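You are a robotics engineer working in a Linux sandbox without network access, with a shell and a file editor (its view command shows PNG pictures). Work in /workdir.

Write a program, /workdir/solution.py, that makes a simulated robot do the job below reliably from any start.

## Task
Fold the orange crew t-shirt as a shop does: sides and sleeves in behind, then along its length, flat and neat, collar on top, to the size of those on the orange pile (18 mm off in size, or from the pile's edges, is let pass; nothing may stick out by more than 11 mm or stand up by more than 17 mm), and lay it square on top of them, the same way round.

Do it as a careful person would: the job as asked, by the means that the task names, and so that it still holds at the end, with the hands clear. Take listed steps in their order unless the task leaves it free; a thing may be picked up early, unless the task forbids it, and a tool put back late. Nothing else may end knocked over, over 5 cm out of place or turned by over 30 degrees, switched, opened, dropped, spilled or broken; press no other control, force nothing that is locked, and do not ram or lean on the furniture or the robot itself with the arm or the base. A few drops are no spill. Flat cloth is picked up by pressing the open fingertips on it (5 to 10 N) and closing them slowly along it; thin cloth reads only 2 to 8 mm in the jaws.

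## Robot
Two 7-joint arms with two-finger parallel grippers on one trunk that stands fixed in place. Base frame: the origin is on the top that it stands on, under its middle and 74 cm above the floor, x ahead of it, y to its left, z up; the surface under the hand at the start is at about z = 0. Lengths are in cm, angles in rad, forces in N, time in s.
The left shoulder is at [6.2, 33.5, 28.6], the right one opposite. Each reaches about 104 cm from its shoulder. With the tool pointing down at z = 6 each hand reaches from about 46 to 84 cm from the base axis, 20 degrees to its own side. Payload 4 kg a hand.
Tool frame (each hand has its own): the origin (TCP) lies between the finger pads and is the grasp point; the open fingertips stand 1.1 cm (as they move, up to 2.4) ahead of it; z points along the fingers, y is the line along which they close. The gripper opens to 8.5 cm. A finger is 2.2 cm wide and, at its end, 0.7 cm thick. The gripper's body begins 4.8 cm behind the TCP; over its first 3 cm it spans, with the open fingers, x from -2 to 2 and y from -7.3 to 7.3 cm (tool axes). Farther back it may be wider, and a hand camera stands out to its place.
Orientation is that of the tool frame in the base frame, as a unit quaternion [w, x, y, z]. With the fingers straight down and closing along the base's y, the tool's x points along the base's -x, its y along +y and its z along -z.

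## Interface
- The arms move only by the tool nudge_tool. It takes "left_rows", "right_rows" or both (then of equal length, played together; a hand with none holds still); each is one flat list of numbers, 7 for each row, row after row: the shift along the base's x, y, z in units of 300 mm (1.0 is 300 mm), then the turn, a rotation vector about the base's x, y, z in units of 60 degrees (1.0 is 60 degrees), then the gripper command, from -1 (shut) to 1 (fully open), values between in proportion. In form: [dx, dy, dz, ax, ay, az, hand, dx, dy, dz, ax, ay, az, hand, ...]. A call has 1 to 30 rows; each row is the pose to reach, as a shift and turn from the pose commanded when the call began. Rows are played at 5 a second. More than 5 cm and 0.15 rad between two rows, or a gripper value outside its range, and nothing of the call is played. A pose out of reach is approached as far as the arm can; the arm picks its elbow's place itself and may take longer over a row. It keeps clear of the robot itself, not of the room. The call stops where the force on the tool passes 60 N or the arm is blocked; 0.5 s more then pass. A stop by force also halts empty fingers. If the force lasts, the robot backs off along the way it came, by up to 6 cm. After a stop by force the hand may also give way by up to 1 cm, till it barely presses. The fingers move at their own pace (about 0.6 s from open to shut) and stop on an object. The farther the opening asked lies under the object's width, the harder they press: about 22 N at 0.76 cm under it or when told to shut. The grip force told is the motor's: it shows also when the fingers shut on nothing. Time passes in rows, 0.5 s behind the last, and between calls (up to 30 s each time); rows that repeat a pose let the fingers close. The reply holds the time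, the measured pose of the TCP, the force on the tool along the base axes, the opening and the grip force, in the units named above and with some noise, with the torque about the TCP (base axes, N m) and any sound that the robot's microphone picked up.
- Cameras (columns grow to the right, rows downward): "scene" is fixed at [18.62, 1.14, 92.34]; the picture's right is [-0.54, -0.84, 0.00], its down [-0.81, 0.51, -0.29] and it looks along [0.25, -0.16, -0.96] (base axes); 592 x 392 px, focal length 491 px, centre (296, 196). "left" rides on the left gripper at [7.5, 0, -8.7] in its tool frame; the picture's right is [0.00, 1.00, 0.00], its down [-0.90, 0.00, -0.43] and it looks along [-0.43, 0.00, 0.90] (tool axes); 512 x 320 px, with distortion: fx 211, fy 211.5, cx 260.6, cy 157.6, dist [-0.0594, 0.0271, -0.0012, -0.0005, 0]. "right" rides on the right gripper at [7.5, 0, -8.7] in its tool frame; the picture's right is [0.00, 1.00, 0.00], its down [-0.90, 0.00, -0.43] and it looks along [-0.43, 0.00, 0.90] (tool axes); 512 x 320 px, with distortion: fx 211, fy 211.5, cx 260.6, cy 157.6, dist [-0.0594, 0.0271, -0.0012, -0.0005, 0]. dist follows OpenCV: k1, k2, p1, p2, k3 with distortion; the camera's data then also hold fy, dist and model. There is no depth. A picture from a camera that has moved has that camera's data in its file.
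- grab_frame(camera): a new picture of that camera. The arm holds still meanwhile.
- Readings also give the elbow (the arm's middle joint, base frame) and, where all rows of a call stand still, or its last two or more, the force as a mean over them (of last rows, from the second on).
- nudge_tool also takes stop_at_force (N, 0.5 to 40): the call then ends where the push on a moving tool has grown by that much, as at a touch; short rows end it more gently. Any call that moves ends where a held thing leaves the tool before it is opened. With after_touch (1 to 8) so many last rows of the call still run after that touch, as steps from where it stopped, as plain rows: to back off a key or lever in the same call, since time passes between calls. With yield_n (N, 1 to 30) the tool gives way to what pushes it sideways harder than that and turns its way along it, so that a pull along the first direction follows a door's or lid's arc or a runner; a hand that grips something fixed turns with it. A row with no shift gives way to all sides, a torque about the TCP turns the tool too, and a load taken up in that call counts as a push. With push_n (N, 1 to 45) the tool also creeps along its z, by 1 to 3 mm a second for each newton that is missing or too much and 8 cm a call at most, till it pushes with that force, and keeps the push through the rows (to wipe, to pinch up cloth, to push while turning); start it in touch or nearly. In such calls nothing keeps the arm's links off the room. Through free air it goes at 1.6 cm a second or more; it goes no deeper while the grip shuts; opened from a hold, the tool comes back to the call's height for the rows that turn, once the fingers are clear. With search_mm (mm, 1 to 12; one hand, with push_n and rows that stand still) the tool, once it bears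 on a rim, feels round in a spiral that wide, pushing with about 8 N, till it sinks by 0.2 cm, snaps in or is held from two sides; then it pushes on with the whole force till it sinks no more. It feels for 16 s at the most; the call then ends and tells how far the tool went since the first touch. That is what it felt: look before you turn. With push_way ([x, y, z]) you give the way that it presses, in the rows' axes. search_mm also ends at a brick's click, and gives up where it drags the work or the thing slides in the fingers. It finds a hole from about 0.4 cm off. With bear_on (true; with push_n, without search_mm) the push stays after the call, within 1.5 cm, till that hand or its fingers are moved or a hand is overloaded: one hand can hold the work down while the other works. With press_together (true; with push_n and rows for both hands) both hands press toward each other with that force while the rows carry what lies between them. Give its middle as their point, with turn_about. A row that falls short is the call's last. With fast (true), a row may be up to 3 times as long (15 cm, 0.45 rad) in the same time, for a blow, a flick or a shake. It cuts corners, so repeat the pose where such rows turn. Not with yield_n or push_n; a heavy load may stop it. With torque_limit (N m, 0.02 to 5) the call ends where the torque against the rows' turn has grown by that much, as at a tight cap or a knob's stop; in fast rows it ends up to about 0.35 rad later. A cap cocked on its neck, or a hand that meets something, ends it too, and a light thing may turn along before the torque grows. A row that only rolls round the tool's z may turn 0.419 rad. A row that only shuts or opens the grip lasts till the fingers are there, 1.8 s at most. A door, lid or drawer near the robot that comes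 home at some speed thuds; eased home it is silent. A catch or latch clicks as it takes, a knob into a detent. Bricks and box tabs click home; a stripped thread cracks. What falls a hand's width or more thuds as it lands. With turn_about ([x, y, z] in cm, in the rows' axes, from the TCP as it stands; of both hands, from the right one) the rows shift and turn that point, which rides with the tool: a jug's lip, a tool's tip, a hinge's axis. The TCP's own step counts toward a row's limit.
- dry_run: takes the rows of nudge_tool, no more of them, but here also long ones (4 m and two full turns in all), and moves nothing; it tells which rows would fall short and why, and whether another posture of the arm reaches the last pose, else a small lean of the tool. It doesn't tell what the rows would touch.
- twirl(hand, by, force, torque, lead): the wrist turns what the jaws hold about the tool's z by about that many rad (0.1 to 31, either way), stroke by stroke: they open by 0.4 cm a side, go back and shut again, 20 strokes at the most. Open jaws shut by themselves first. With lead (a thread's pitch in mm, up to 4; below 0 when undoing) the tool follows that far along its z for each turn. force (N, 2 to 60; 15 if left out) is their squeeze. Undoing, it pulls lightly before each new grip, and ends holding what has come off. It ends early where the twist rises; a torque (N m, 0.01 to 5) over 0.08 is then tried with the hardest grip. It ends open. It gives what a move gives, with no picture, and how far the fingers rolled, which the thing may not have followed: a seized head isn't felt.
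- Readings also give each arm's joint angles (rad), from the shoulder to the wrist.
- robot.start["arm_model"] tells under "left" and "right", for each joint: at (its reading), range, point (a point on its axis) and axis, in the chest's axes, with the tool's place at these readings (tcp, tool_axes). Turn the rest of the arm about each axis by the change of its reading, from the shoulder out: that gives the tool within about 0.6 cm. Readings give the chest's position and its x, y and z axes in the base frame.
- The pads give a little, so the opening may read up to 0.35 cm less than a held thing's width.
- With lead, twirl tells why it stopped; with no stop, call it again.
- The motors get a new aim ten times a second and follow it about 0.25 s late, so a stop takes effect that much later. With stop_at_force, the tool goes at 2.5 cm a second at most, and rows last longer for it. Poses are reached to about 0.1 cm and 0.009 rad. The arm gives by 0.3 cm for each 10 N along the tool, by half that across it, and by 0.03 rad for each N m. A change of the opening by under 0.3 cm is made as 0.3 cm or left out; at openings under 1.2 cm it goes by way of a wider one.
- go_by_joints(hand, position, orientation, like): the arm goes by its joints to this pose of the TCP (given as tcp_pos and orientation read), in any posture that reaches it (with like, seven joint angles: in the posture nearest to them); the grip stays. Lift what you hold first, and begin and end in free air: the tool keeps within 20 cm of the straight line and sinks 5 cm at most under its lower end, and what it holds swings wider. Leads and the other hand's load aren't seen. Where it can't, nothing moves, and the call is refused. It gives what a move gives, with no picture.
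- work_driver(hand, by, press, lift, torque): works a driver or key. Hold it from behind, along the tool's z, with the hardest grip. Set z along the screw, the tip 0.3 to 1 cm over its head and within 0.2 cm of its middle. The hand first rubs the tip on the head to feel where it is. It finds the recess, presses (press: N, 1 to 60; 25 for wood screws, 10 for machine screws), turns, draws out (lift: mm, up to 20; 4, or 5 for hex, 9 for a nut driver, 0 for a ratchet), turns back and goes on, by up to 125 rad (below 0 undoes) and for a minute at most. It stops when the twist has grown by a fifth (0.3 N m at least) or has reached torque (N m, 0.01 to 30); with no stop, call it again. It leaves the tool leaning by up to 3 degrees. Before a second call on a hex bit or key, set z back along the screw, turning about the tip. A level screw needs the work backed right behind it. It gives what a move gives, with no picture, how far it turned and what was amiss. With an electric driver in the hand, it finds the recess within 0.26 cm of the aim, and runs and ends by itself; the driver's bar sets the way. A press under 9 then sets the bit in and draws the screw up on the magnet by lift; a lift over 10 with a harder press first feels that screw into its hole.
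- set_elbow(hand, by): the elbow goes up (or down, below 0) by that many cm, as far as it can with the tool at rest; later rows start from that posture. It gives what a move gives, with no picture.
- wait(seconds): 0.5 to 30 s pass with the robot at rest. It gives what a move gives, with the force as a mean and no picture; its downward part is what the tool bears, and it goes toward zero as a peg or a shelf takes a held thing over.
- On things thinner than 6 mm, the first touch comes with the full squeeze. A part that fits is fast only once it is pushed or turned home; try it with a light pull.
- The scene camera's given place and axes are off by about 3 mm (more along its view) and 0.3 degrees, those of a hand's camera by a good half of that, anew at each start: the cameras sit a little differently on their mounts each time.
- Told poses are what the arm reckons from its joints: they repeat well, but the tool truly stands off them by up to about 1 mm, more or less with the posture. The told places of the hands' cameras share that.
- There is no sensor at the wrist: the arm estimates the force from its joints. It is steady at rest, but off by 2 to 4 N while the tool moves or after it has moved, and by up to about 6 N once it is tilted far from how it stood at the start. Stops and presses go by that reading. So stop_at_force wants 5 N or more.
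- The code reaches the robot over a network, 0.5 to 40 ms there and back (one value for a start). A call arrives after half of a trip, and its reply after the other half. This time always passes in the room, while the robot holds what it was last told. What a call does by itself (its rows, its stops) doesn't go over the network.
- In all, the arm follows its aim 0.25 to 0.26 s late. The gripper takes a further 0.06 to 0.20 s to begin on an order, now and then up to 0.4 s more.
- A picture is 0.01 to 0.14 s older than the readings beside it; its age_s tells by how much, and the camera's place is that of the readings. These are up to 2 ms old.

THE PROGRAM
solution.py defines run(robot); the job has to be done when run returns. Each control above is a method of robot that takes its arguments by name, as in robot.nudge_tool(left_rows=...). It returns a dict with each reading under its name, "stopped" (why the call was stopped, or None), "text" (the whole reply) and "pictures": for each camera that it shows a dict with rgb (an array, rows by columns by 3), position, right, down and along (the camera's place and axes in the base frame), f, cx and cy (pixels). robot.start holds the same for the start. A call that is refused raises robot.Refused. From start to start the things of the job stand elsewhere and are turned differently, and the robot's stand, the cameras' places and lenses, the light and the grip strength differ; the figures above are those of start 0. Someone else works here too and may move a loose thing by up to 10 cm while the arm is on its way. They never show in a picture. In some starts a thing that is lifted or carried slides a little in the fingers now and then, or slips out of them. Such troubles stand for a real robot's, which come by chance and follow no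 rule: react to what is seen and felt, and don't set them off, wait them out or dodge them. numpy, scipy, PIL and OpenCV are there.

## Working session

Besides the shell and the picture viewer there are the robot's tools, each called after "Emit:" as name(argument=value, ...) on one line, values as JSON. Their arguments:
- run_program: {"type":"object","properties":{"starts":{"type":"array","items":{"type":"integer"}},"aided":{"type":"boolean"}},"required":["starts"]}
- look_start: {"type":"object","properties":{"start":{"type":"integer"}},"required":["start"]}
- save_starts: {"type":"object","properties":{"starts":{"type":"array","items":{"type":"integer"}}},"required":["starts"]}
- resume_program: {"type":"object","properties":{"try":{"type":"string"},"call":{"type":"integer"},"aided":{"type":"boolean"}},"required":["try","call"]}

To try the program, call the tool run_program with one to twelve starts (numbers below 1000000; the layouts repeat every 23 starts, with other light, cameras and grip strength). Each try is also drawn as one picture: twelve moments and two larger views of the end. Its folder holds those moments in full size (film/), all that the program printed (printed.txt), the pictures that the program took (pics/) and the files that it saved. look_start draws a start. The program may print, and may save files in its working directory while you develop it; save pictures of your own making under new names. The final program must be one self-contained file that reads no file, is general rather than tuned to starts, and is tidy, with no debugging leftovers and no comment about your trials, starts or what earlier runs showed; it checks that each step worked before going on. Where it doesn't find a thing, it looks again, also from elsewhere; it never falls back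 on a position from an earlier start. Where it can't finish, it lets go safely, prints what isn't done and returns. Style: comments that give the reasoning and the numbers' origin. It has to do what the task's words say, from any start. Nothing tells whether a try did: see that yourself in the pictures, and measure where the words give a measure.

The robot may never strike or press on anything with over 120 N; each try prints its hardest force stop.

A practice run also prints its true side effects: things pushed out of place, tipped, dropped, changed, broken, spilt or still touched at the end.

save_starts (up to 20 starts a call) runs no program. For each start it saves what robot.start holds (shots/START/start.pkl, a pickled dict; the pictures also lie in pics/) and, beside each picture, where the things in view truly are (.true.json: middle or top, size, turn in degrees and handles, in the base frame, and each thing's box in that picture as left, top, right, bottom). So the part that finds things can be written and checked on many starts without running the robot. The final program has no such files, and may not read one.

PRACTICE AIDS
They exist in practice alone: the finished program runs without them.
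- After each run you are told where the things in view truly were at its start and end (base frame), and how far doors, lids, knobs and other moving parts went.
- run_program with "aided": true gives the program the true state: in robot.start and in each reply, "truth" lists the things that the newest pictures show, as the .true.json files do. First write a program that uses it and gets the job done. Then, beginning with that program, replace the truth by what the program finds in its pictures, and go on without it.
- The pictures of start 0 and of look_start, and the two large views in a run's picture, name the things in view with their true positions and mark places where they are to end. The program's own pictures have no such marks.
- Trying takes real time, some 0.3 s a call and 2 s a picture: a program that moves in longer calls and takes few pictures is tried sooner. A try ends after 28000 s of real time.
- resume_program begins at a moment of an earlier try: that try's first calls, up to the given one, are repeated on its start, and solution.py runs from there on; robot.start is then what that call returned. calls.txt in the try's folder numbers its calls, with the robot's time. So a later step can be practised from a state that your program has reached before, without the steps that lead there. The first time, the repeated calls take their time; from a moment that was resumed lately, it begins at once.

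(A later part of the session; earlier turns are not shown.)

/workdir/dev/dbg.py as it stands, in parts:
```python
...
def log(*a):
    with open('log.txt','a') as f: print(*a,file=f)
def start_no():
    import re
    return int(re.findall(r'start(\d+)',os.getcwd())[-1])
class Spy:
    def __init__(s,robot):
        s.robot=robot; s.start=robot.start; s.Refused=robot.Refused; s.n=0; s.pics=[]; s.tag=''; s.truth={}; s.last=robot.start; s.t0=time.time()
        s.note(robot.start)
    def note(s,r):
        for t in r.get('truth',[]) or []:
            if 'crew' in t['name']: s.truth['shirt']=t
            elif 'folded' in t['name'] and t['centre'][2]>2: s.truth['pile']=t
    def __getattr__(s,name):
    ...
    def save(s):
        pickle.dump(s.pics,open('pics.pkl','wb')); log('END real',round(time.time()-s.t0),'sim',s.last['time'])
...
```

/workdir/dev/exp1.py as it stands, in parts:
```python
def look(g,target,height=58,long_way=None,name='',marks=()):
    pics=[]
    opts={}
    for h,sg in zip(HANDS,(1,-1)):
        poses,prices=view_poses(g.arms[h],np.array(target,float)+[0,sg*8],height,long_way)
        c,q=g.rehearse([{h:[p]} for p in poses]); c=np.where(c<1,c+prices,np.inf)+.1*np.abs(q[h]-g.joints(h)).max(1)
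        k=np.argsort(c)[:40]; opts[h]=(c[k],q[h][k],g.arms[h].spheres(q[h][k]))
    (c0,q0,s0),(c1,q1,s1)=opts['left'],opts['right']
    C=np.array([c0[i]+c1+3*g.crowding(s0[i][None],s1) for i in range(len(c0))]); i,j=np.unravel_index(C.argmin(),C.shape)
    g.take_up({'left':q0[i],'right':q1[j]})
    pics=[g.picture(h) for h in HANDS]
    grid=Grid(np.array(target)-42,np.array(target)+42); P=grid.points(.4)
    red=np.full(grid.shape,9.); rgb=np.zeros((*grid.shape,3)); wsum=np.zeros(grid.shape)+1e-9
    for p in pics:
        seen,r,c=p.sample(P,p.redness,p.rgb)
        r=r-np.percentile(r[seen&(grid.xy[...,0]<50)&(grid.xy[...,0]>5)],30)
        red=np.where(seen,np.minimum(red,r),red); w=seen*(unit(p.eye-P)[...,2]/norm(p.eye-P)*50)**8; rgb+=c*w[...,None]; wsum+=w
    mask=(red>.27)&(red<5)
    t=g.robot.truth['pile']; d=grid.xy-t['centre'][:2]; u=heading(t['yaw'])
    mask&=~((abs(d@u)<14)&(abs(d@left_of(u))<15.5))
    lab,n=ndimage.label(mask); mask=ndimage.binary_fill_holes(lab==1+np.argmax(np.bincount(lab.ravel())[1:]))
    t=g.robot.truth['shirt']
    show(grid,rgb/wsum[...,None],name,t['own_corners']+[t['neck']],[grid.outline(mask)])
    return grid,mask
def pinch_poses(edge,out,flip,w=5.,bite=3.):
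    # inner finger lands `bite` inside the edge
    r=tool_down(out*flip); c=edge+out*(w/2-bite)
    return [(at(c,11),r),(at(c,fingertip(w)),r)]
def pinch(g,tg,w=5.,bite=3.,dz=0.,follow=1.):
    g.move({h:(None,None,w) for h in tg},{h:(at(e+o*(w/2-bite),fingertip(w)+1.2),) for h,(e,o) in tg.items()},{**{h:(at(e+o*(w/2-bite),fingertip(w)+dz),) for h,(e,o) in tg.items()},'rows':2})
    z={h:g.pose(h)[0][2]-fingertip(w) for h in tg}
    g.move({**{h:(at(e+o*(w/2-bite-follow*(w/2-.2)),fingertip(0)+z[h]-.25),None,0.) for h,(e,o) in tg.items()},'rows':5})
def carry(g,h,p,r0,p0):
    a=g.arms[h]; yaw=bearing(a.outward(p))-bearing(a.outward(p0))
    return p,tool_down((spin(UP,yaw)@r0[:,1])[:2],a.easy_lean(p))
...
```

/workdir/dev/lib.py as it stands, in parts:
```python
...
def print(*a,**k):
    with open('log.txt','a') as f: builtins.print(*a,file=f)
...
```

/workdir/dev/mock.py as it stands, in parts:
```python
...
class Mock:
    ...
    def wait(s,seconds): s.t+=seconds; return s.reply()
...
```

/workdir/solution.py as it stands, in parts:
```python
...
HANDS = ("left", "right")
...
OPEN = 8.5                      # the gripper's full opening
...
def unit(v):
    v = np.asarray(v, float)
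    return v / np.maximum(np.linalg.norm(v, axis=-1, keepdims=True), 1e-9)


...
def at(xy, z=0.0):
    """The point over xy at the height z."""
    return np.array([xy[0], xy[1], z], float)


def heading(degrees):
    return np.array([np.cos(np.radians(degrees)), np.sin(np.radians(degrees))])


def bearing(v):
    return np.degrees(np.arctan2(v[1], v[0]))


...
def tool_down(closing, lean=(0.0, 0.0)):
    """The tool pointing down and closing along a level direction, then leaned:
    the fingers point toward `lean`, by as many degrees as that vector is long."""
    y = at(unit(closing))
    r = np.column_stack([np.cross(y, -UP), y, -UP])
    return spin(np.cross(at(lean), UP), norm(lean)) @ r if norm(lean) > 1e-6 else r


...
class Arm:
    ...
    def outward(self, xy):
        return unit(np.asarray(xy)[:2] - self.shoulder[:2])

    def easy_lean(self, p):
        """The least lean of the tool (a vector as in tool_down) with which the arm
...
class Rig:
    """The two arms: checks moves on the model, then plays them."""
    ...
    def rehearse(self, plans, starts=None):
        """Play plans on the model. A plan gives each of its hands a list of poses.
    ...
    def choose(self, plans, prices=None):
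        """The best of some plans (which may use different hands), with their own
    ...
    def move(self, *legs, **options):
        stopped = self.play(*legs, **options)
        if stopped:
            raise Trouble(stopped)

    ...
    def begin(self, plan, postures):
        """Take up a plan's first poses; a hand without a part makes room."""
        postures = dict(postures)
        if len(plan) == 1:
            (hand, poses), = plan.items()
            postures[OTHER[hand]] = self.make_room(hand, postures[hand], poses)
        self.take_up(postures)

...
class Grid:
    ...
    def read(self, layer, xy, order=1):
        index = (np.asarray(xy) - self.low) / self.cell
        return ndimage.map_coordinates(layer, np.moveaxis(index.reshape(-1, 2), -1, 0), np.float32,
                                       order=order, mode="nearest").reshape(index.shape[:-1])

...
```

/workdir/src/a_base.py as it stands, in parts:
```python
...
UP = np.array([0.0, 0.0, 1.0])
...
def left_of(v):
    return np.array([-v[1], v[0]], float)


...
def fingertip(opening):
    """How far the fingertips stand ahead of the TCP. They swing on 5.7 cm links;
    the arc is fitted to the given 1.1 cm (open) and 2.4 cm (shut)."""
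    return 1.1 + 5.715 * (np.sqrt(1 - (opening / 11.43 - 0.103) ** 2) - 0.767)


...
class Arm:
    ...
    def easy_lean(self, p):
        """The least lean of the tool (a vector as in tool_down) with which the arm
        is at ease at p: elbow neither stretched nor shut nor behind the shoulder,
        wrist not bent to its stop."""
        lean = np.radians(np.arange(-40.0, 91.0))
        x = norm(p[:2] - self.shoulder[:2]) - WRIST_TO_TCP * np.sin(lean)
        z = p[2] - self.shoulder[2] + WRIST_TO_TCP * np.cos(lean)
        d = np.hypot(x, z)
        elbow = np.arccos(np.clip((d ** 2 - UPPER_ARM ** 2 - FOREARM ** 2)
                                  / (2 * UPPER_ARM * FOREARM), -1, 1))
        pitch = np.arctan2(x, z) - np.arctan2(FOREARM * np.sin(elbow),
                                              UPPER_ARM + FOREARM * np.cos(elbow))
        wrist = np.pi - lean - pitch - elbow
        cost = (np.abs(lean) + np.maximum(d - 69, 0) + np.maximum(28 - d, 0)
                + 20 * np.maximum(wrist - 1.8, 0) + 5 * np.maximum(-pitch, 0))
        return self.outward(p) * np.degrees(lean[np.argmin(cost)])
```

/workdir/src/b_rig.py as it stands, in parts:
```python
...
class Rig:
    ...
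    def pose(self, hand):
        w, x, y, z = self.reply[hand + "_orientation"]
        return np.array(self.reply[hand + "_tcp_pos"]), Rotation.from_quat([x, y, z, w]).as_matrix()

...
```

```bash
cd /workdir; cat dev/tops.py dev/cmp.py dev/mock.py; ls runs/009_start198; python3 dev/tops.py 009 diag all 5 330
```

```text
import sys,glob,numpy as np,cv2
# tops.py RUN pattern[,pattern] [starts] [cols] [size]
run=sys.argv[1]
ds=sorted(glob.glob(f'/workdir/runs/{run}_*'),key=lambda d:int(d.split('start')[-1].split('_')[0]))
if len(sys.argv)>3 and sys.argv[3]!='all': ds=[d for d in ds if d.split('start')[-1].split('_')[0] in sys.argv[3].split(',')]
cols=int(sys.argv[4]) if len(sys.argv)>4 else 4
W=int(sys.argv[5]) if len(sys.argv)>5 else 1800//cols
ims=[]
for d in ds:
    for f in sorted(f for p in sys.argv[2].split(',') for f in glob.glob(f'{d}/top_*{p}*.png')):
        a=cv2.imread(f); k=W/max(a.shape[:2]); a=cv2.resize(a,None,fx=k,fy=k,interpolation=cv2.INTER_AREA)[:W,:W]
        im=np.zeros((W,W,3),'u1'); im[:a.shape[0],:a.shape[1]]=a
        cv2.putText(im,d.split('start')[-1]+' '+f.split('top_')[-1][:-4],(3,14),0,.5,(0,255,255),2); ims.append(im)
while len(ims)%cols: ims.append(np.zeros_like(ims[0]))
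cv2.imwrite('/workdir/dev/v.png',np.vstack([np.hstack(ims[i:i+cols]) for i in range(0,len(ims),cols)]))
import sys,pickle,glob,numpy as np,cv2
# cmp.py RUN idx,idx,... [starts] : rows = starts, columns = pictures
run=sys.argv[1]; idx=[int(i) for i in sys.argv[2].split(',')]
ds=sorted(glob.glob(f'/workdir/runs/{run}_*'),key=lambda d:int(d.split('start')[-1].split('_')[0]))
if len(sys.argv)>3 and sys.argv[3]!='all': ds=[d for d in ds if d.split('start')[-1].split('_')[0] in sys.argv[3].split(',')]
cols=int(sys.argv[4]) if len(sys.argv)>4 else len(idx)
W=min(512,1800//cols); H=W*5//8
ims=[]
for d in ds:
    try: P=pickle.load(open(d+'/pics.pkl','rb'))
    except Exception: continue
    for i in idx:
        if -len(P)<=i<len(P):
            tag,c,p=P[i]; im=cv2.resize(p['rgb'],(W,H),interpolation=cv2.INTER_AREA)
            cv2.putText(im,d.split('start')[-1]+f' {i} '+tag,(3,14),0,.5,(0,255,255),2)
        else: im=np.zeros((H,W,3),'u1')
        ims.append(im)
while len(ims)%cols: ims.append(np.zeros_like(ims[0]))
cv2.imwrite('/workdir/dev/v.png',np.vstack([np.hstack(ims[i:i+cols]) for i in range(0,len(ims),cols)])[:,:,::-1])
# kinematic stand-in for the robot, to catch coding errors before a real try
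import pickle,sys,os,numpy as np
from scipy.spatial.transform import Rotation
class Mock:
    class Refused(Exception): pass
    def __init__(s,ns,start=0,render=None):
        import json
        s.start=pickle.load(open(f'/workdir/shots/{start}/start.pkl','rb')); s.ns=ns; s.render=render
        s.start['truth']=sum([json.load(open(f'/workdir/shots/{start}/pics/000_{c}.true.json'))['things'] for c in('scene','left','right')],[])
        s.A={h:ns['Arm'](s.start,h) for h in('left','right')}; s.q={h:np.array([s.start[h+'_joint angles']]) for h in s.A}; s.w={h:8.5 for h in s.A}; s.t=0
    def reply(s):
        r={'time':round(s.t,1),'stopped':None,'text':''}
        for h in s.A:
            p,R=(v[0] for v in s.A[h].forward(s.q[h])[:2]); x,y,z,w=Rotation.from_matrix(R).as_quat()
            r.update({h+'_tcp_pos':p.tolist(),h+'_orientation':[w,x,y,z],h+'_joint angles':s.q[h][0].tolist(),h+'_opening':max(s.w[h],.4),h+'_wrist_force':[0,0,0],h+'_finger_force':20})
        return r
    def nudge_tool(s,left_rows=None,right_rows=None,**k):
        for h,rows in(('left',left_rows),('right',right_rows)):
            if rows is None: continue
            rows=np.reshape(rows,(-1,7)); assert len(rows)<=30
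            p,R=(v[0] for v in s.A[h].forward(s.q[h])[:2])
            for row in rows:
                s.q[h]=s.A[h].follow(s.q[h],(p+row[:3]*30)[None],(Rotation.from_rotvec(row[3:6]*np.pi/3).as_matrix()@R)[None],4); s.w[h]=(row[6]+1)*4.25
            n=len(rows)
        s.t+=n*.2+.5
        return s.reply()
    def go_by_joints(s,hand,position,orientation,like):
        s.t+=1+2.2*np.abs(s.q[hand]-like).max(); s.q[hand]=np.array([like]); return s.reply()
    def wait(s,seconds): s.t+=seconds; return s.reply()
    def grab_frame(s,camera):
        return {'pictures':{camera:s.render(s,camera) if s.render else s.start['pictures'][camera]}}
if __name__=='__main__':
    os.makedirs('/tmp/mock_start0',exist_ok=True); os.chdir('/tmp/mock_start0'); open('log.txt','w')
    ns={}; exec(compile(open('/workdir/solution.py').read(),'solution.py','exec'),ns); ns['run'](Mock(ns))
    print(''.join(l[:160].rstrip()+'\n' for l in open('log.txt').readlines()[-14:]))
calls.txt
film
film.png
log.txt
pics
pics.pkl
printed.txt
solution.py
top_01_heap.png
top_02_strip1.png
top_03_strip2.png
top_04_diag.png
```

View /workdir/dev/v.png

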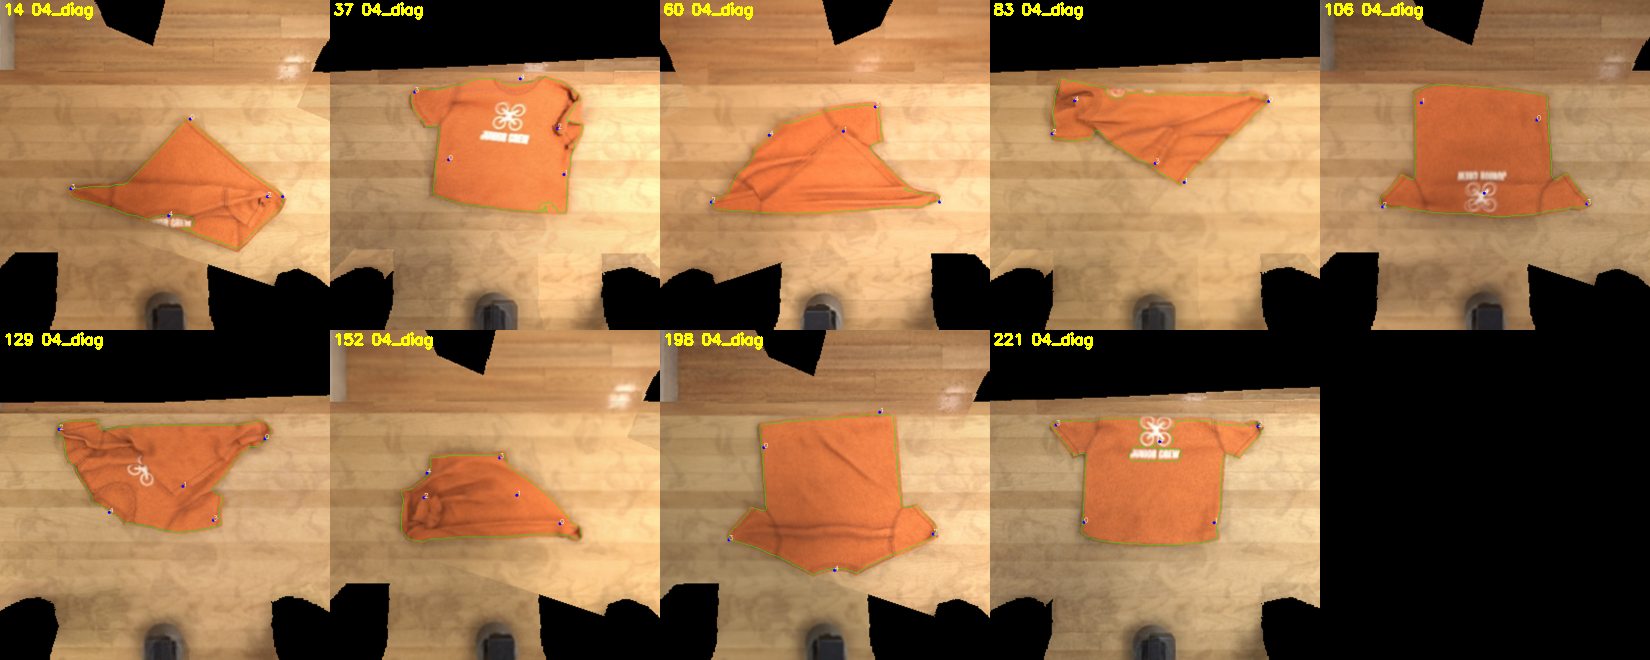

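View /workdir/start0/pics/000_scene.png

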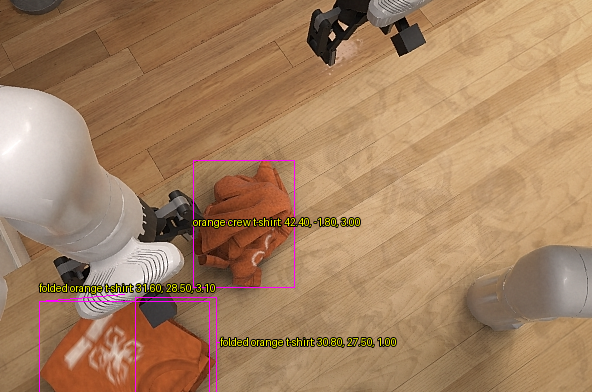

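```bash
cd /workdir; tail -12 runs/009_start198/calls.txt | cut -c1-200; tail -22 runs/009_start198/log.txt | cut -c1-220; python3 -c "
import json;print(json.load(open('shots/14/pics/000_scene.true.json')))"
```

```text
33 93.2 s nudge_tool
34 93.9 s nudge_tool
35 94.7 s nudge_tool
36 95.4 s nudge_tool
37 96.1 s nudge_tool
38 96.9 s nudge_tool
39 97.0 s grab_frame
40 100.7 s nudge_tool
41 104.9 s go_by_joints
42 108.5 s go_by_joints
43 108.5 s grab_frame
44 108.6 s grab_frame
T 0.9500000000000001 42.95060386121113
#32 nudge stretch t=92.3 real=3 l:[56.0, 22.3, 36.0] F[2.0, 0.4, -0.9] o0.32 r:[56.0, -22.2, 36.0] F[-0.3, 1.7, 0.8] o0.32 
T 0.6499999999999999 44.55060386121113
#33 nudge stretch t=93.2 real=4 l:[56.0, 23.0, 35.9] F[0.5, 1.5, 0.2] o0.32 r:[56.0, -23.1, 36.0] F[0.5, 1.9, 0.3] o0.32 
T 0.19999999999999996 46.15060386121113
#34 nudge stretch t=93.9 real=4 l:[56.0, 23.9, 36.0] F[-0.6, -0.1, -0.1] o0.32 r:[56.0, -23.8, 36.0] F[-0.1, 2.3, 0.7] o0.32 
T 1.2 47.75060386121113
#35 nudge stretch t=94.7 real=5 l:[56.0, 24.6, 36.0] F[0.6, 0.6, -0.9] o0.32 r:[56.0, -24.6, 36.0] F[1.2, 2.2, -1.1] o0.32 
T 0.8 49.350603861211134
#36 nudge stretch t=95.4 real=5 l:[56.0, 25.5, 36.0] F[-0.7, -0.4, -0.3] o0.32 r:[56.0, -25.4, 36.0] F[0.8, 2.8, -0.9] o0.32 
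T 1.5999999999999999 50.950603861211135
#37 nudge stretch t=96.1 real=6 l:[55.9, 26.2, 36.0] F[0.1, -0.2, 0.5] o0.32 r:[56.0, -26.2, 36.0] F[1.2, 3.8, -2.3] o0.32 
T 2.0 52.55060386121114
#38 nudge stretch t=96.9 real=7 l:[56.0, 27.0, 36.0] F[-1.8, -4.4, 0.9] o0.32 r:[56.0, -27.0, 36.0] F[0.6, 6.6, -1.3] o0.35 
T 5.5 54.15060386121114
#39 pic[6] scene stretch [[52.5, 15.6, 0.2], [59.7, -16.1, -0.1], [55.2, -27.0, 34.2], [55.2, 26.8, 34.9]] [49.8, -0.1, 28.9] 0.24 35.2
#40 nudge lay2 t=100.7 real=26 l:[29.0, 26.6, 16.0] F[-0.1, 1.1, -0.6] o8.47 r:[29.0, -26.6, 16.0] F[0.3, 0.6, -0.9] o8.53 
#41 go_by lay2 t=104.9 real=2 l:[32.2, 8.0, 48.0] F[0.7, 1.4, 0.7] o8.47 
#42 go_by lay2 t=108.5 real=2 r:[38.2, -14.0, 48.6] F[1.6, 0.4, -1.4] o8.53 
#43 pic[7] left lay2 [[50.0, 15.5, 0.2], [58.9, -14.0, -3.2], [28.0, -27.7, 1.3], [26.5, 24.3, 0.9]] [18.7, -2.5, 0.2] 0.82 2.4
#44 pic[8] right lay2 [[50.0, 15.5, 0.2], [58.9, -14.0, -3.2], [28.0, -27.7, 1.3], [26.5, 24.3, 0.9]] [18.7, -2.5, 0.2] 0.82 2.4
END real 385 sim 108.5
{'time_s': 0.0, 'things': [{'name': 'orange crew t-shirt', 'centre': [39.8, 39.5, 3.0], 'corners': [[50.1, 31.1, 1.5], [39.6, 50.1, 1.3], [28.1, 41.8, 0.6], [40.9, 29.5, 0.9]], 'top_z': 8.8, 'own_corners': [[47.7, 38.3, 0.2], [40.6, 42.5, 0.5], [40.0, 48.1, 0.1], [46.3, 31.3, 0.1]], 'lies_open': 0.18, 'neck': [29.7, 40.8, 0.9], 'box': [249, 155, 385, 257]}, {'name': 'folded orange t-shirt', 'centre': [35.8, 67.7, 3.1], 'size': [21.5, 24.4, 2.1], 'yaw': 107.0, 'tilt': 0, 'foot_top_z': [2.1, 4.1], 'box': [205, 22, 307, 94]}, {'name': 'folded orange t-shirt', 'centre': [34.9, 66.4, 1.0], 'size': [21.5, 24.4, 2.1], 'yaw': 105.0, 'tilt': 0, 'foot_top_z': [-0.2, 2.2], 'box': [289, 89, 307, 110]}]}
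```

View /workdir/runs/009_start198/top_04_diag.png

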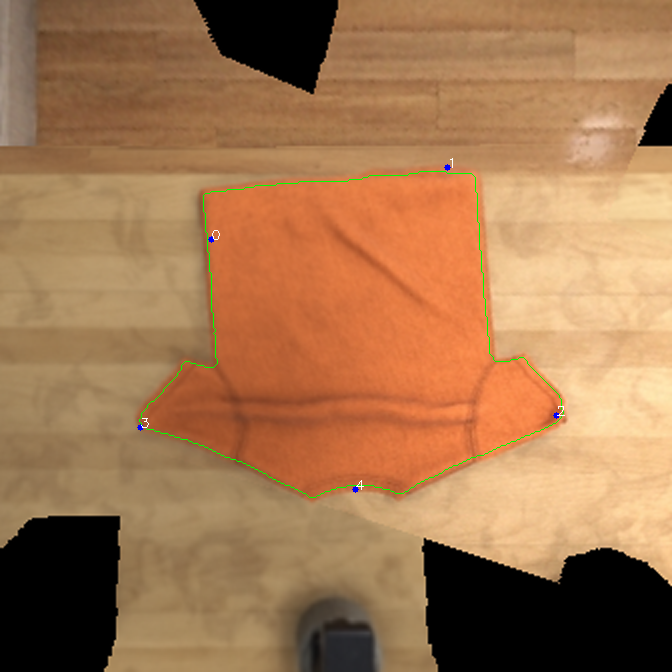

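View /workdir/runs/009_start198/film.png

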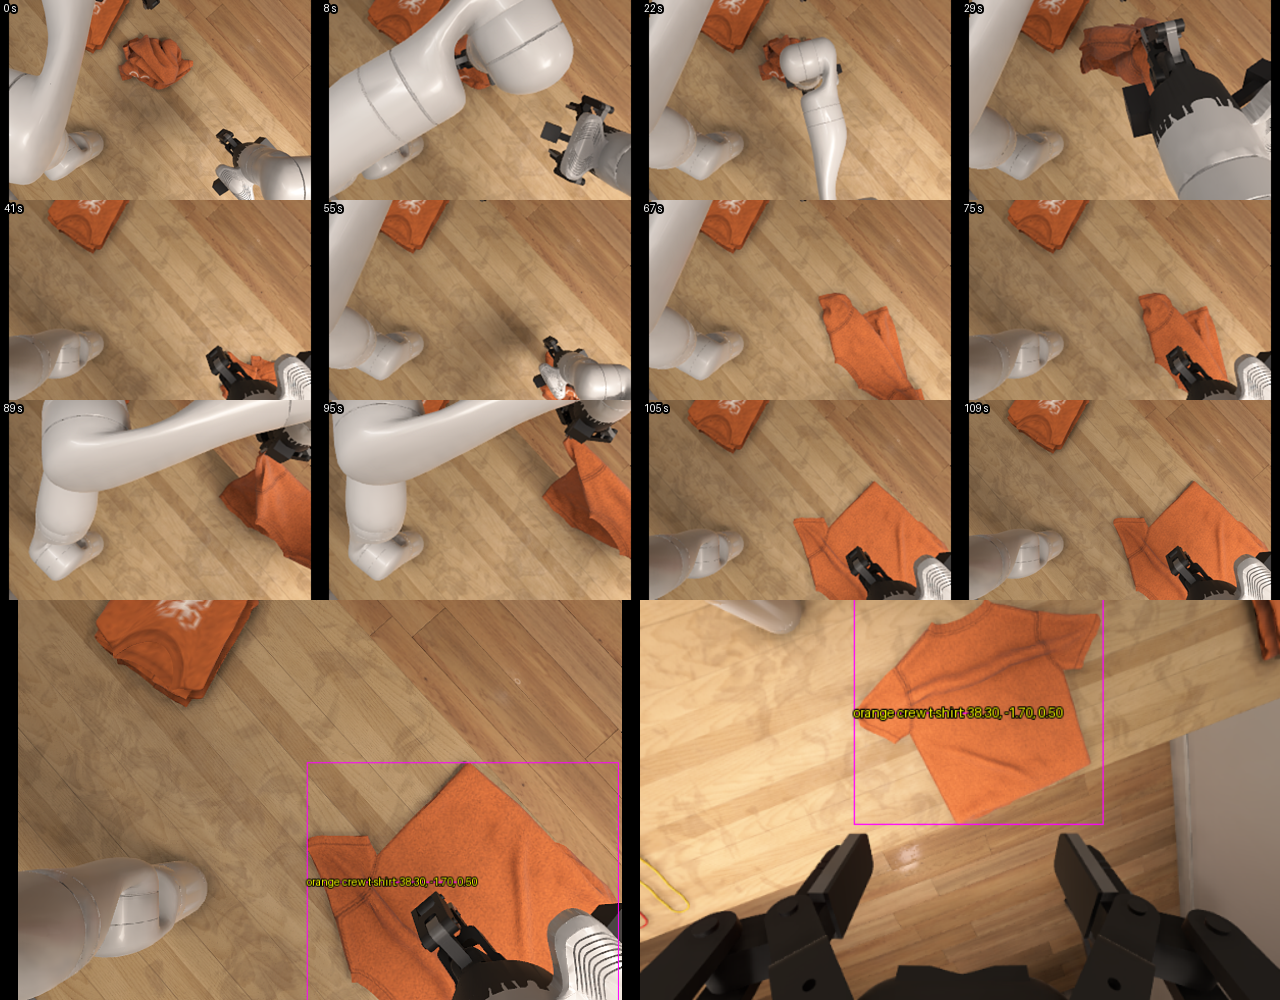

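```bash
cd /workdir; cat > dev/mk.sh <<'E'
#!/bin/bash
# mk.sh exp1.py [more] : build a development solution.py
cd /workdir
cat src/[a-y]_*.py dev/dbg.py > solution.py
for f in "$@"; do cat dev/$f >> solution.py; done
cat >> solution.py <<'X'

def run(robot):
    spy=Spy(robot)
    try: body(Rig(spy))
    except Exception: log(traceback.format_exc())
    finally: spy.save()
X
python3 -c "import ast;ast.parse(open('solution.py').read())"
E
python3 - <<'E'
s=open('/workdir/dev/dbg.py').read()
s=s.replace("""        s.note(robot.start)
""","""        s.note(robot.start)
        if 'arm_model' not in s.start:
            log('resumed; keys',list(s.start))
            s.start={**pickle.load(open(f'/workdir/shots/{start_no()%23}/start.pkl','rb')),**s.start}
""")
s+='''def variant():
    import fcntl
    with open('/workdir/dev/queue.txt','r+') as f:
        fcntl.flock(f,fcntl.LOCK_EX); L=f.read().split(); f.seek(0); f.truncate(); f.write(' '.join(L[1:]))
    log('variant',L[:1]); return L[0] if L else 'a'
'''
open('/workdir/dev/dbg.py','w').write(s)
s=open('/workdir/dev/exp1.py').read()
s=s[:s.index('def carry')]
s=s.replace("t=g.robot.truth['pile']; d=","t=g.robot.truth.get('pile',dict(centre=[36,68],yaw=107)); d=")
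s+='''
def job(g,grips,paths,w=5.,bite=3.,hands=None):
    """grips: [(edge,out)], paths: [[(point,yaw_of_closing)...]] -> best plan over hands and flips"""
    plans=[];keys=[]
    for hs in hands or itertools.permutations(HANDS,len(grips)):
        for fl in itertools.product((1,-1),repeat=len(grips)):
            pl={}
            for h,f,(e,o),path in zip(hs,fl,grips,paths):
                pp=pinch_poses(np.array(e,float),unit(o),f,w,bite)
                for p,yaw,*lean in path:
                    p=np.array(p,float); pp.append((p,tool_down(heading(bearing(unit(o)*f)+yaw),lean[0] if lean else g.arms[h].easy_lean(p))))
                pl[h]=pp
            plans.append({h:pl[h] for h in HANDS if h in pl}); keys.append(hs)
    i,q,c=g.choose(plans); log('plan',keys[i],round(c,2)); g.begin(plans[i],q)
    g.robot.tag='pinch'; pinch(g,{h:(np.array(e,float),unit(o)) for h,(e,o) in zip(keys[i],grips)},w,bite); g.robot.tag='carry'
    return plans[i],[{h:pp[k] for h,pp in plans[i].items()} for k in range(2,2+len(paths[0]))]
def let_go(g,hands,away=(0,0),w=4.):
    g.robot.tag='let go'
    g.move({h:(None,None,w) for h in hands},{h:(g.aim[h][0]+at(away,1),) for h in hands},{h:(g.aim[h][0]+at(away,12),None,OPEN) for h in hands})
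'''
open('/workdir/dev/exp0.py','w').write(s)
E
cat > dev/exp2.py <<'E'
def body(g):
    v=variant()
    L,R=np.array([11.7,22.3])[::-1],np.array([22.6,-17.2])
    grips=[(L,[-1,.4]),(R,[-1,-.4])]
    def path(s): return [([24,-2.5+s*13.5,12],0),([50,s*13.5,52],0),([62,s*13.5,48],0),([35,s*13.8,22],0),([14,s*13.8,7],0),([12,s*13.8,3.2],0)]
    pl,legs=job(g,grips,[path(1),path(-1)],hands=[HANDS])
    g.move(*legs); let_go(g,HANDS)
    look(g,[33,0],52,[1,0] if v=='b' else None,'flat')
    g.robot.wait(seconds=.5)
E
dev/mk.sh exp0.py exp2.py; echo a > dev/queue.txt; python3 dev/mock.py; echo a > dev/queue.txt
```

```text
  File "solution.py", line 668, in run
    try: body(Rig(spy))
         ~~~~^^^^^^^^^^
  File "solution.py", line 661, in body
    pl,legs=job(g,grips,[path(1),path(-1)],hands=[HANDS])
            ~~~^^^^^^^^^^^^^^^^^^^^^^^^^^^^^^^^^^^^^^^^^^
  File "solution.py", line 650, in job
    i,q,c=g.choose(plans); log('plan',keys[i],round(c,2)); g.begin(plans[i],q)
          ~~~~~~~~^^^^^^^
  File "solution.py", line 318, in choose
    raise Trouble("no posture reaches")
Trouble: no posture reaches

END real 0 sim 0.0
```

```bash
cd /workdir; cat > dev/reach.py <<'E'
import sys; sys.path.insert(0,'/workdir/dev')
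from mock import Mock
import numpy as np
ns={}; exec(open('/workdir/solution.py').read(),ns); globals().update({k:v for k,v in ns.items() if k[0]!='_'})
g=Rig(Mock(ns,14))
if __name__=='__main__':
  h='left'; A=g.arms[h]; print(A.low,A.high)
  ys=np.arange(60,-41,-5)
  for lean in(0,20,40,-20):
    print('lean',lean,'   y=60..-40 ; number of 12 yaws feasible')
    for x in list(range(90,30,-10))+list(range(30,-1,-3)):
        row=''
        for y in ys:
            p=np.array([x,y,2.]); pl=[{h:[(p,tool_down(heading(a),-A.outward(p)*lean))]} for a in range(0,360,30)]
            c,_=g.rehearse(pl); n=(c<1).sum(); row+='%3s'%(n if n else '.')
        print('%3d'%x,row)
E
python3 dev/reach.py
```

```text
[-3.05433 -2.19911 -3.05433  0.03491 -3.05433 -2.04204 -3.05433] [3.05433 2.19911 3.05433 2.53073 3.05433 2.04204 3.05433]
lean 0    y=60..-40 ; number of 12 yaws feasible
 90   .  .  .  .  .  .  .  .  .  .  .  .  .  .  .  .  .  .  .  .  .
 80   .  .  .  .  .  .  .  .  .  .  .  .  .  .  .  .  .  .  .  .  .
 70  12 12 12 12 12 12 12 12 12 12 12 12 12  .  .  .  .  .  .  .  .
 60  12 12 12 12 12 12 12 12 12 12 12 12 12 12 12 12  .  .  .  .  .
 50  12 12 12 12 12 12 12 12 12 12 12 12 12 12 12 12 12 12  .  .  .
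 40  12 12 12 12 12 12 12 12 12 12 12 12 12 12 12 12 12 12 12  .  .
 30  12 12 12 12 12  .  . 12 12 12 12 12 12 12 12 12 12 12 12 12  .
 27  12 12 12  .  .  .  .  .  . 12 12 12 12 12 12 12 12 12 12 12  .
 24  12 12  .  .  .  .  .  .  . 12 12 12 12 12 12 12 12 12 12 12  .
 21  12 12  .  .  .  .  .  .  .  . 12 12 12 12 12 12 12 12 12 12  .
 18  12 12  .  .  .  .  .  .  .  . 12 12 12 12 12 12 12 12 12 12  .
 15  12  .  .  .  .  .  .  .  .  .  . 10  9 10 12 12 12 12 12 12  .
 12  12  .  .  .  .  .  .  .  .  .  .  5  3  5 10 12 12 12 12 12 12
  9  12  .  .  .  .  .  .  .  .  .  .  .  .  .  5 11 12 12 12 12 11
  6  12  .  .  .  .  .  .  .  .  .  .  .  .  .  3 10 12 12 12 12 11
  3  12  .  .  .  .  .  .  .  .  .  .  .  .  .  . 10 12 12 12 12 11
  0  12  .  .  .  .  .  .  .  .  .  .  .  .  .  .  9 12 12 12 12 11
lean 20    y=60..-40 ; number of 12 yaws feasible
 90   .  .  .  .  .  .  .  .  .  .  .  .  .  .  .  .  .  .  .  .  .
 80   .  .  .  .  .  .  .  .  .  .  .  .  .  .  .  .  .  .  .  .  .
 70   .  .  .  .  .  .  .  .  .  .  .  .  .  .  .  .  .  .  .  .  .
 60  12 12 12 12 12 12 12 12 12 12 12 12  .  .  .  .  .  .  .  .  .
 50  12 12 12 12 12 12 12 12 12 12 12 12 12 12 12  .  .  .  .  .  .
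 40  12 12 12 12 12 12 12 12 12 12 12 12 12 12 12 12  .  .  .  .  .
 30  12 12 12 12 12 12 12 12 12 12 12 12 12 12 12 12 12 12  .  .  .
 27  12 12 12 12 12 12 12 12 12 12 12 12 12 12 12 12 12 12  .  .  .
 24  12 12 12 12 12 12 12 12 12 12 12 12 12 12 12 12 12 12  .  .  .
 21  12 12 12 12 12 12 12 12 12 12 12 12 12 12 12 12 12 12  .  .  .
 18  12 12 12 12  .  .  .  . 12 12 12 12 12 12 12 12 12 12  .  .  .
 15  12 12 12 11  .  .  .  . 12 12 12 10 10 12 12 12 12 12  .  .  .
 12  12 12 12  .  .  .  .  .  . 12  9  5  3  9 12 12 12 12  .  .  .
  9  12 12 12  .  .  .  .  .  .  8  3  .  .  2 11 12 12 12  .  .  .
  6  12 12 12  .  .  .  .  .  .  7  .  .  .  .  8 12 12 12  .  .  .
  3  12 12 12  .  .  .  .  .  .  .  .  .  .  .  4 12 12 12  .  .  .
  0  12 12 12  .  .  .  .  .  .  .  .  .  .  .  3 12 12 12  .  .  .
lean 40    y=60..-40 ; number of 12 yaws feasible
 90   .  .  .  .  .  .  .  .  .  .  .  .  .  .  .  .  .  .  .  .  .
 80   .  .  .  .  .  .  .  .  .  .  .  .  .  .  .  .  .  .  .  .  .
 70   .  .  .  .  .  .  .  .  .  .  .  .  .  .  .  .  .  .  .  .  .
 60   .  .  .  .  .  .  .  .  .  .  .  .  .  .  .  .  .  .  .  .  .
 50  11 12 12 12 12 12 12 12 12 12 12  .  .  .  .  .  .  .  .  .  .
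 40  12 12 12 12 12 12 12 12 12 12 12 12 12 12  .  .  .  .  .  .  .
 30  12 12 12 12 12 12 12 12 12 12 12 12 12 12 12  .  .  .  .  .  .
 27  12 12 12 12 12 12 12 12 12 12 12 12 12 12 12  .  .  .  .  .  .
 24  12 12 12 12 12 12 12 12 12 12 12 12 12 12 12 12  .  .  .  .  .
 21  12 12 12 12 12 12 12 12 12 12 12 12 12 12 12 12  .  .  .  .  .
 18  12 12 12 12 12 12 12 12 12 12 12 12 12 12 12 12  .  .  .  .  .
 15  12 12 12 12 12  .  4 12 12 12 12 11 12 12 12 12  .  .  .  .  .
 12  12 12 12 12  2  .  .  6 12 11  8  3  6 12 12 12  .  .  .  .  .
  9  12 12 12 12  .  .  .  .  9  7  .  .  .  6 12 12  .  .  .  .  .
  6  12 12 12 12  .  .  .  .  .  .  .  .  .  . 12 12  .  .  .  .  .
  3  12 12 12 12  .  .  .  .  .  .  .  .  .  . 12 12  .  .  .  .  .
  0  12 12 12 12  .  .  .  5  .  .  .  .  .  .  8 12  .  .  .  .  .
lean -20    y=60..-40 ; number of 12 yaws feasible
 90   .  .  .  .  .  3  .  .  .  .  .  .  .  .  .  .  .  .  .  .  .
 80  12 12 12 12 12 12 12 12 12 12 12 12 12 12  .  .  .  .  .  .  .
 70  12 12 12 12 12 12 12 12 12 12 12 12 12 12 12 12 12  .  .  .  .
 60  12 12 12 12 12 12 12 12 12 12 12 12 12 12 12 12 12 12 12  .  .
 50  12 12 12 12 12 12 12 12 12 12 12 12 12 12 12 12 12 12 12 12  .
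 40  12 12 12 12  .  .  .  . 12 12 12 12 12 12 12 12 12 12 12 12 12
 30  12  .  .  .  .  .  .  .  .  .  . 12 12 12 12 12 12 12 12 12 12
 27   .  .  .  .  .  .  .  .  .  .  .  . 12 12 12 12 12 12 12 12 12
 24   .  .  .  .  .  .  .  .  .  .  .  . 12 12 12 12 12 12 12 12 12
 21   .  .  .  .  .  .  .  .  .  .  .  . 12 12 12 12 12 12 12 12 12
 18   .  .  .  .  .  .  .  .  .  .  .  .  . 11 12 12 12 12 12 12 12
 15   .  .  .  .  .  .  .  .  .  .  .  .  .  9 10 12 12 12 12 12 12
 12   .  .  .  .  .  .  .  .  .  .  .  .  .  .  7 10 12 12 12 12 12
  9   .  .  .  .  .  .  .  .  .  .  .  .  .  .  .  8 12 12 12 12 12
  6   .  .  .  .  .  .  .  .  .  .  .  .  .  .  .  7 12 12 12 12 12
  3   .  .  .  .  .  .  .  .  .  .  .  .  .  .  .  . 10 12 12 12 12
  0   .  .  .  .  .  .  .  .  .  .  .  .  .  .  .  .  9 12 12 12 12
```

```bash
cd /workdir; sed -i 's/np.maximum(28 - d, 0)/np.maximum(31 - d, 0)/' src/a_base.py; cat > dev/exp2.py <<'E'
def body(g):
    v=variant()
    L,R=np.array([22.3,11.7]),np.array([22.6,-17.2])
    grips=[(L,[-1,.4]),(R,[-1,-.4])]
    def path(s): return [([24,-2.5+s*13.5,12],0),([50,s*13.5,52],0),([62,s*13.5,48],0),([35,s*13.8,22],0),([18,s*13.8,7],0),([14,s*13.8,3.2],0)]
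    pl,legs=job(g,grips,[path(1),path(-1)],hands=[HANDS])
    g.move(*legs); let_go(g,HANDS)
    look(g,[33,0],52,[1,0] if v=='b' else None,'flat')
    g.robot.wait(seconds=.5)
E
dev/mk.sh exp0.py exp2.py; echo a > dev/queue.txt; python3 dev/mock.py; echo a > dev/queue.txt; python3 - <<'E'
import sys; sys.path.insert(0,'/workdir/dev')
from reach import *
for p in([24,11,12],[50,13.5,52],[62,13.5,48],[35,13.8,22],[18,13.8,7],[14,13.8,3.2],[22.3,11.7,2],[22.6,17.2,2]):
    p=np.array(p,float); l=g.arms['left'].easy_lean(p)
    print(p,l.round(),g.rehearse([{'left':[(p,tool_down(heading(a),l))]} for a in range(0,360,60)])[0].round(2))
E
```

```text
  File "solution.py", line 668, in run
    try: body(Rig(spy))
         ~~~~^^^^^^^^^^
  File "solution.py", line 661, in body
    pl,legs=job(g,grips,[path(1),path(-1)],hands=[HANDS])
            ~~~^^^^^^^^^^^^^^^^^^^^^^^^^^^^^^^^^^^^^^^^^^
  File "solution.py", line 650, in job
    i,q,c=g.choose(plans); log('plan',keys[i],round(c,2)); g.begin(plans[i],q)
          ~~~~~~~~^^^^^^^
  File "solution.py", line 318, in choose
    raise Trouble("no posture reaches")
Trouble: no posture reaches

END real 0 sim 0.0

[24. 11. 12.] [ 0. -0.] [0. 0. 0. 0. 0. 0.]
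[50.  13.5 52. ] [12. -5.] [0.   0.04 0.   0.   0.   0.  ]
[62.  13.5 48. ] [19. -7.] [0.   0.01 0.   0.   0.   0.  ]
[35.  13.8 22. ] [ 0. -0.] [0.   0.01 0.   0.   0.   0.  ]
[18.  13.8  7. ] [-7. 12.] [0. 0. 0. 0. 0. 0.]
[14.  13.8  3.2] [-7. 18.] [0.   0.   0.34 0.   0.   0.  ]
[22.3 11.7  2. ] [-5.  6.] [0. 0. 0. 0. 0. 0.]
[22.6 17.2  2. ] [-11.  10.] [0.   0.01 0.   0.   0.   0.  ]
```

```bash
cd /workdir; python3 - <<'E'
s=open('/workdir/dev/exp0.py').read()
a=s.index('def pinch_poses'); b=s.index('def let_go')
s=s[:a]+'''def tcp_for(point,r,w):
    # TCP that brings the lowest edge of the fingertips to the point
    return point-r[:,2]*fingertip(w)+UP*1.1*abs(r[2,0])
def pinch_poses(arm,edge,out,flip,w=5.,bite=3.):
    c=edge+out*(w/2-bite); side=left_of(out); want=arm.easy_lean(at(c,2))
    k=want@side; lean=side*np.clip(k*(want@want)/max(k*k,1e-6),-30,30) if abs(k)>.5 else side*0
    r=tool_down(out*flip,lean); p=tcp_for(at(c),r,w)
    return [(p+[0,0,9],r),(p,r)]
def pinch(g,tg,w=5.,bite=3.,dz=0.,follow=1.,press=.25):
    R={h:g.aim[h][1] for h in tg}
    P={h:tcp_for(at(e+o*(w/2-bite),dz),R[h],w) for h,(e,o) in tg.items()}
    g.move({h:(None,None,w) for h in tg},{h:(P[h]+[0,0,1.2],) for h in tg},{**{h:(P[h],) for h in tg},'rows':2})
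    z={h:g.pose(h)[0][2]-P[h][2]+dz for h in tg}
    g.move({**{h:(tcp_for(at(e+o*(w/2-bite-follow*(w/2-.2)),z[h]-press),R[h],0),None,0.) for h,(e,o) in tg.items()},'rows':5})
def job(g,grips,paths,w=5.,bite=3.,hands=None,**kw):
    """grips: [(edge,out)], paths: [[(point,yaw_of_closing)...]] -> best plan over hands and flips"""
    plans=[];keys=[]
    for hs in hands or itertools.permutations(HANDS,len(grips)):
        for fl in itertools.product((1,-1),repeat=len(grips)):
            pl={}
            for h,f,(e,o),path in zip(hs,fl,grips,paths):
                pp=pinch_poses(g.arms[h],np.array(e,float),unit(o),f,w,bite)
                for p,yaw,*lean in path:
                    p=np.array(p,float); pp.append((p,tool_down(heading(bearing(unit(o)*f)+yaw),lean[0] if lean else g.arms[h].easy_lean(p))))
                pl[h]=pp
            plans.append({h:pl[h] for h in HANDS if h in pl}); keys.append(hs)
    i,q,c=g.choose(plans); log('plan',keys[i],round(c,2)); g.begin(plans[i],q)
    g.robot.tag='pinch'; pinch(g,{h:(np.array(e,float),unit(o)) for h,(e,o) in zip(keys[i],grips)},w,bite,**kw); g.robot.tag='carry'
    return plans[i],[{h:pp[k] for h,pp in plans[i].items()} for k in range(2,2+len(paths[0]))]
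'''+s[b:]
open('/workdir/dev/exp0.py','w').write(s)
E
dev/mk.sh exp0.py exp2.py; echo a > dev/queue.txt; python3 dev/mock.py; echo a > dev/queue.txt
```

```text
  File "solution.py", line 673, in run
    try: body(Rig(spy))
         ~~~~^^^^^^^^^^
  File "solution.py", line 666, in body
    pl,legs=job(g,grips,[path(1),path(-1)],hands=[HANDS])
            ~~~^^^^^^^^^^^^^^^^^^^^^^^^^^^^^^^^^^^^^^^^^^
  File "solution.py", line 655, in job
    i,q,c=g.choose(plans); log('plan',keys[i],round(c,2)); g.begin(plans[i],q)
          ~~~~~~~~^^^^^^^
  File "solution.py", line 318, in choose
    raise Trouble("no posture reaches")
Trouble: no posture reaches

END real 0 sim 0.0
```

```bash
cd /workdir; python3 - <<'E'
import sys; sys.path.insert(0,'/workdir/dev')
from reach import *
L,R=np.array([22.3,11.7]),np.array([22.6,-17.2])
grips=[(L,[-1,.4]),(R,[-1,-.4])]
def path(s): return [([24,-2.5+s*13.5,12],0),([50,s*13.5,52],0),([62,s*13.5,48],0),([35,s*13.8,22],0),([18,s*13.8,7],0),([14,s*13.8,3.2],0)]
for f in (1,-1):
  pl={}
  for h,(e,o),s in zip(HANDS,grips,(1,-1)):
    pp=pinch_poses(g.arms[h],e,unit(o),f)
    for p,yaw in path(s):
        p=np.array(p,float); pp.append((p,tool_down(heading(bearing(unit(o)*f)+yaw),g.arms[h].easy_lean(p))))
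    print(h,f,[g.rehearse([{h:pp[:k]}])[0].round(2)[0] for k in range(1,9)],pp[0][1][:,2].round(2)); pl[h]=pp
  print([g.rehearse([{h:pl[h][:k] for h in HANDS}])[0].round(2)[0] for k in range(1,9)])
E
```

```text
left 1 [np.float64(0.0), np.float64(0.0), np.float64(0.0), np.float64(0.0), np.float64(0.0), np.float64(0.0), np.float64(0.0), np.float64(0.0)] [ 0.09  0.22 -0.97]
right 1 [np.float64(0.0), np.float64(0.01), np.float64(0.01), np.float64(0.01), np.float64(0.01), np.float64(0.01), np.float64(0.01), np.float64(0.01)] [ 0.19 -0.46 -0.87]
[np.float64(4.15), np.float64(4.16), np.float64(4.16), np.float64(4.16), np.float64(4.16), np.float64(4.16), np.float64(4.16), np.float64(4.16)]
left -1 [np.float64(0.0), np.float64(0.0), np.float64(0.0), np.float64(0.0), np.float64(0.0), np.float64(0.0), np.float64(0.0), np.float64(0.0)] [ 0.09  0.22 -0.97]
right -1 [np.float64(0.0), np.float64(0.0), np.float64(0.01), np.float64(0.01), np.float64(0.01), np.float64(0.01), np.float64(0.01), np.float64(0.01)] [ 0.19 -0.46 -0.87]
[np.float64(4.14), np.float64(4.14), np.float64(4.14), np.float64(4.14), np.float64(4.14), np.float64(4.14), np.float64(4.14), np.float64(4.14)]
```

```bash
cd /workdir; cat > dev/exp2.py <<'E'
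def body(g):
    v=variant()
    L,R=np.array([23.8,11.]),np.array([24.1,-16.5])
    grips=[(L,[0,1]),(R,[0,-1])]
    def path(s): return [([25,-2.5+s*12,12],0),([50,s*12,52],0),([62,s*12,48],0),([35,s*12,22],0),([20,s*12,7],0,[-15,0]),([16,s*12,3.2],0,[-25,0])]
    pl,legs=job(g,grips,[path(1),path(-1)],hands=[HANDS],w=4.,bite=2.,follow=0)
    g.move(*legs); let_go(g,HANDS)
    look(g,[33,0],52,[1,0] if v=='b' else None,'flat')
    g.robot.wait(seconds=.5)
E
dev/mk.sh exp0.py exp2.py; echo a > dev/queue.txt; python3 dev/mock.py; echo a > dev/queue.txt
```

```text
plan ('left', 'right') 0.0
#1 go_by  t=7.8 real=0 l:[24.1, 11.0, 11.4] F[0, 0, 0] o8.5
#2 go_by  t=15.1 real=0 r:[24.7, -16.5, 11.5] F[0, 0, 0] o8.5
#3 nudge pinch t=16.6 real=0 l:[24.1, 11.0, 2.4] F[0, 0, 0] o4.0 r:[24.7, -16.5, 2.5] F[0, 0, 0] o4.0
#4 nudge pinch t=18.1 real=0 l:[24.1, 11.0, 2.3] F[0, 0, 0] o0.4 r:[24.8, -16.5, 2.4] F[0, 0, 0] o0.4
#5 nudge carry t=24.6 real=0 l:[18.0, 12.0, 5.1] F[0, 0, 0] o0.4 r:[18.0, -12.0, 5.1] F[0, 0, 0] o0.4
#6 nudge carry t=25.3 real=0 l:[16.0, 12.0, 3.2] F[0, 0, 0] o0.4 r:[16.0, -12.0, 3.2] F[0, 0, 0] o0.4
#7 nudge let go t=26.8 real=0 l:[16.0, 12.0, 15.2] F[0, 0, 0] o8.5 r:[16.0, -12.0, 15.2] F[0, 0, 0] o8.5
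#8 go_by let go t=29.1 real=0 l:[28.8, 11.9, 42.1] F[0, 0, 0] o8.5
#9 go_by let go t=31.3 real=0 r:[28.8, -11.9, 42.1] F[0, 0, 0] o8.5
#10 pic[0] left let go [[50.2, -3.7, 0.2], [43.5, 1.1, 0.5], [43.5, 6.8, 0.1], [48.0, -10.6, 0.1]] [32.5, 0.6, 0.9] 0.18 8.8
#11 pic[1] right let go [[50.2, -3.7, 0.2], [43.5, 1.1, 0.5], [43.5, 6.8, 0.1], [48.0, -10.6, 0.1]] [32.5, 0.6, 0.9] 0.18 8.8
#12 wait let go t=31.8 real=0 l:[28.8, 11.9, 42.1] F[0, 0, 0] o8.5 r:[28.8, -11.9, 42.1] F[0, 0, 0] o8.5
END real 1 sim 31.8
```

Emit:
resume_program(try="009_start198", call=42, aided=true)

```text
start 198: the program ran to its end; ended at 140 s after 12 calls; force stops 0; side effects: none; picture: runs/010_start198/film.png
truly, at the start (base frame, cm): orange crew t-shirt middle [39.8, 39.5, 3.0], its own corners (two of the hem, then the upper outer ends) [[47.7, 38.3, 0.2], [40.6, 42.5, 0.5], [40.0, 48.1, 0.1], [46.3, 31.3, 0.1]], the middle of its top edge [29.7, 40.8, 0.9], 18% lying open; folded orange t-shirt middle [35.8, 67.7, 3.1], turned 107.0 degrees; folded orange t-shirt middle [34.9, 66.4, 1.0], turned 105.0 degrees
truly, at the end (base frame, cm): orange crew t-shirt middle [31.7, 0.7, 0.5], its own corners (two of the hem, then the upper outer ends) [[56.7, 19.3, 0.2], [57.1, -16.3, 0.2], [22.6, -13.2, 0.5], [23.3, 15.2, 0.1]], the middle of its top edge [10.3, 0.3, 0.2], 87% lying open
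```

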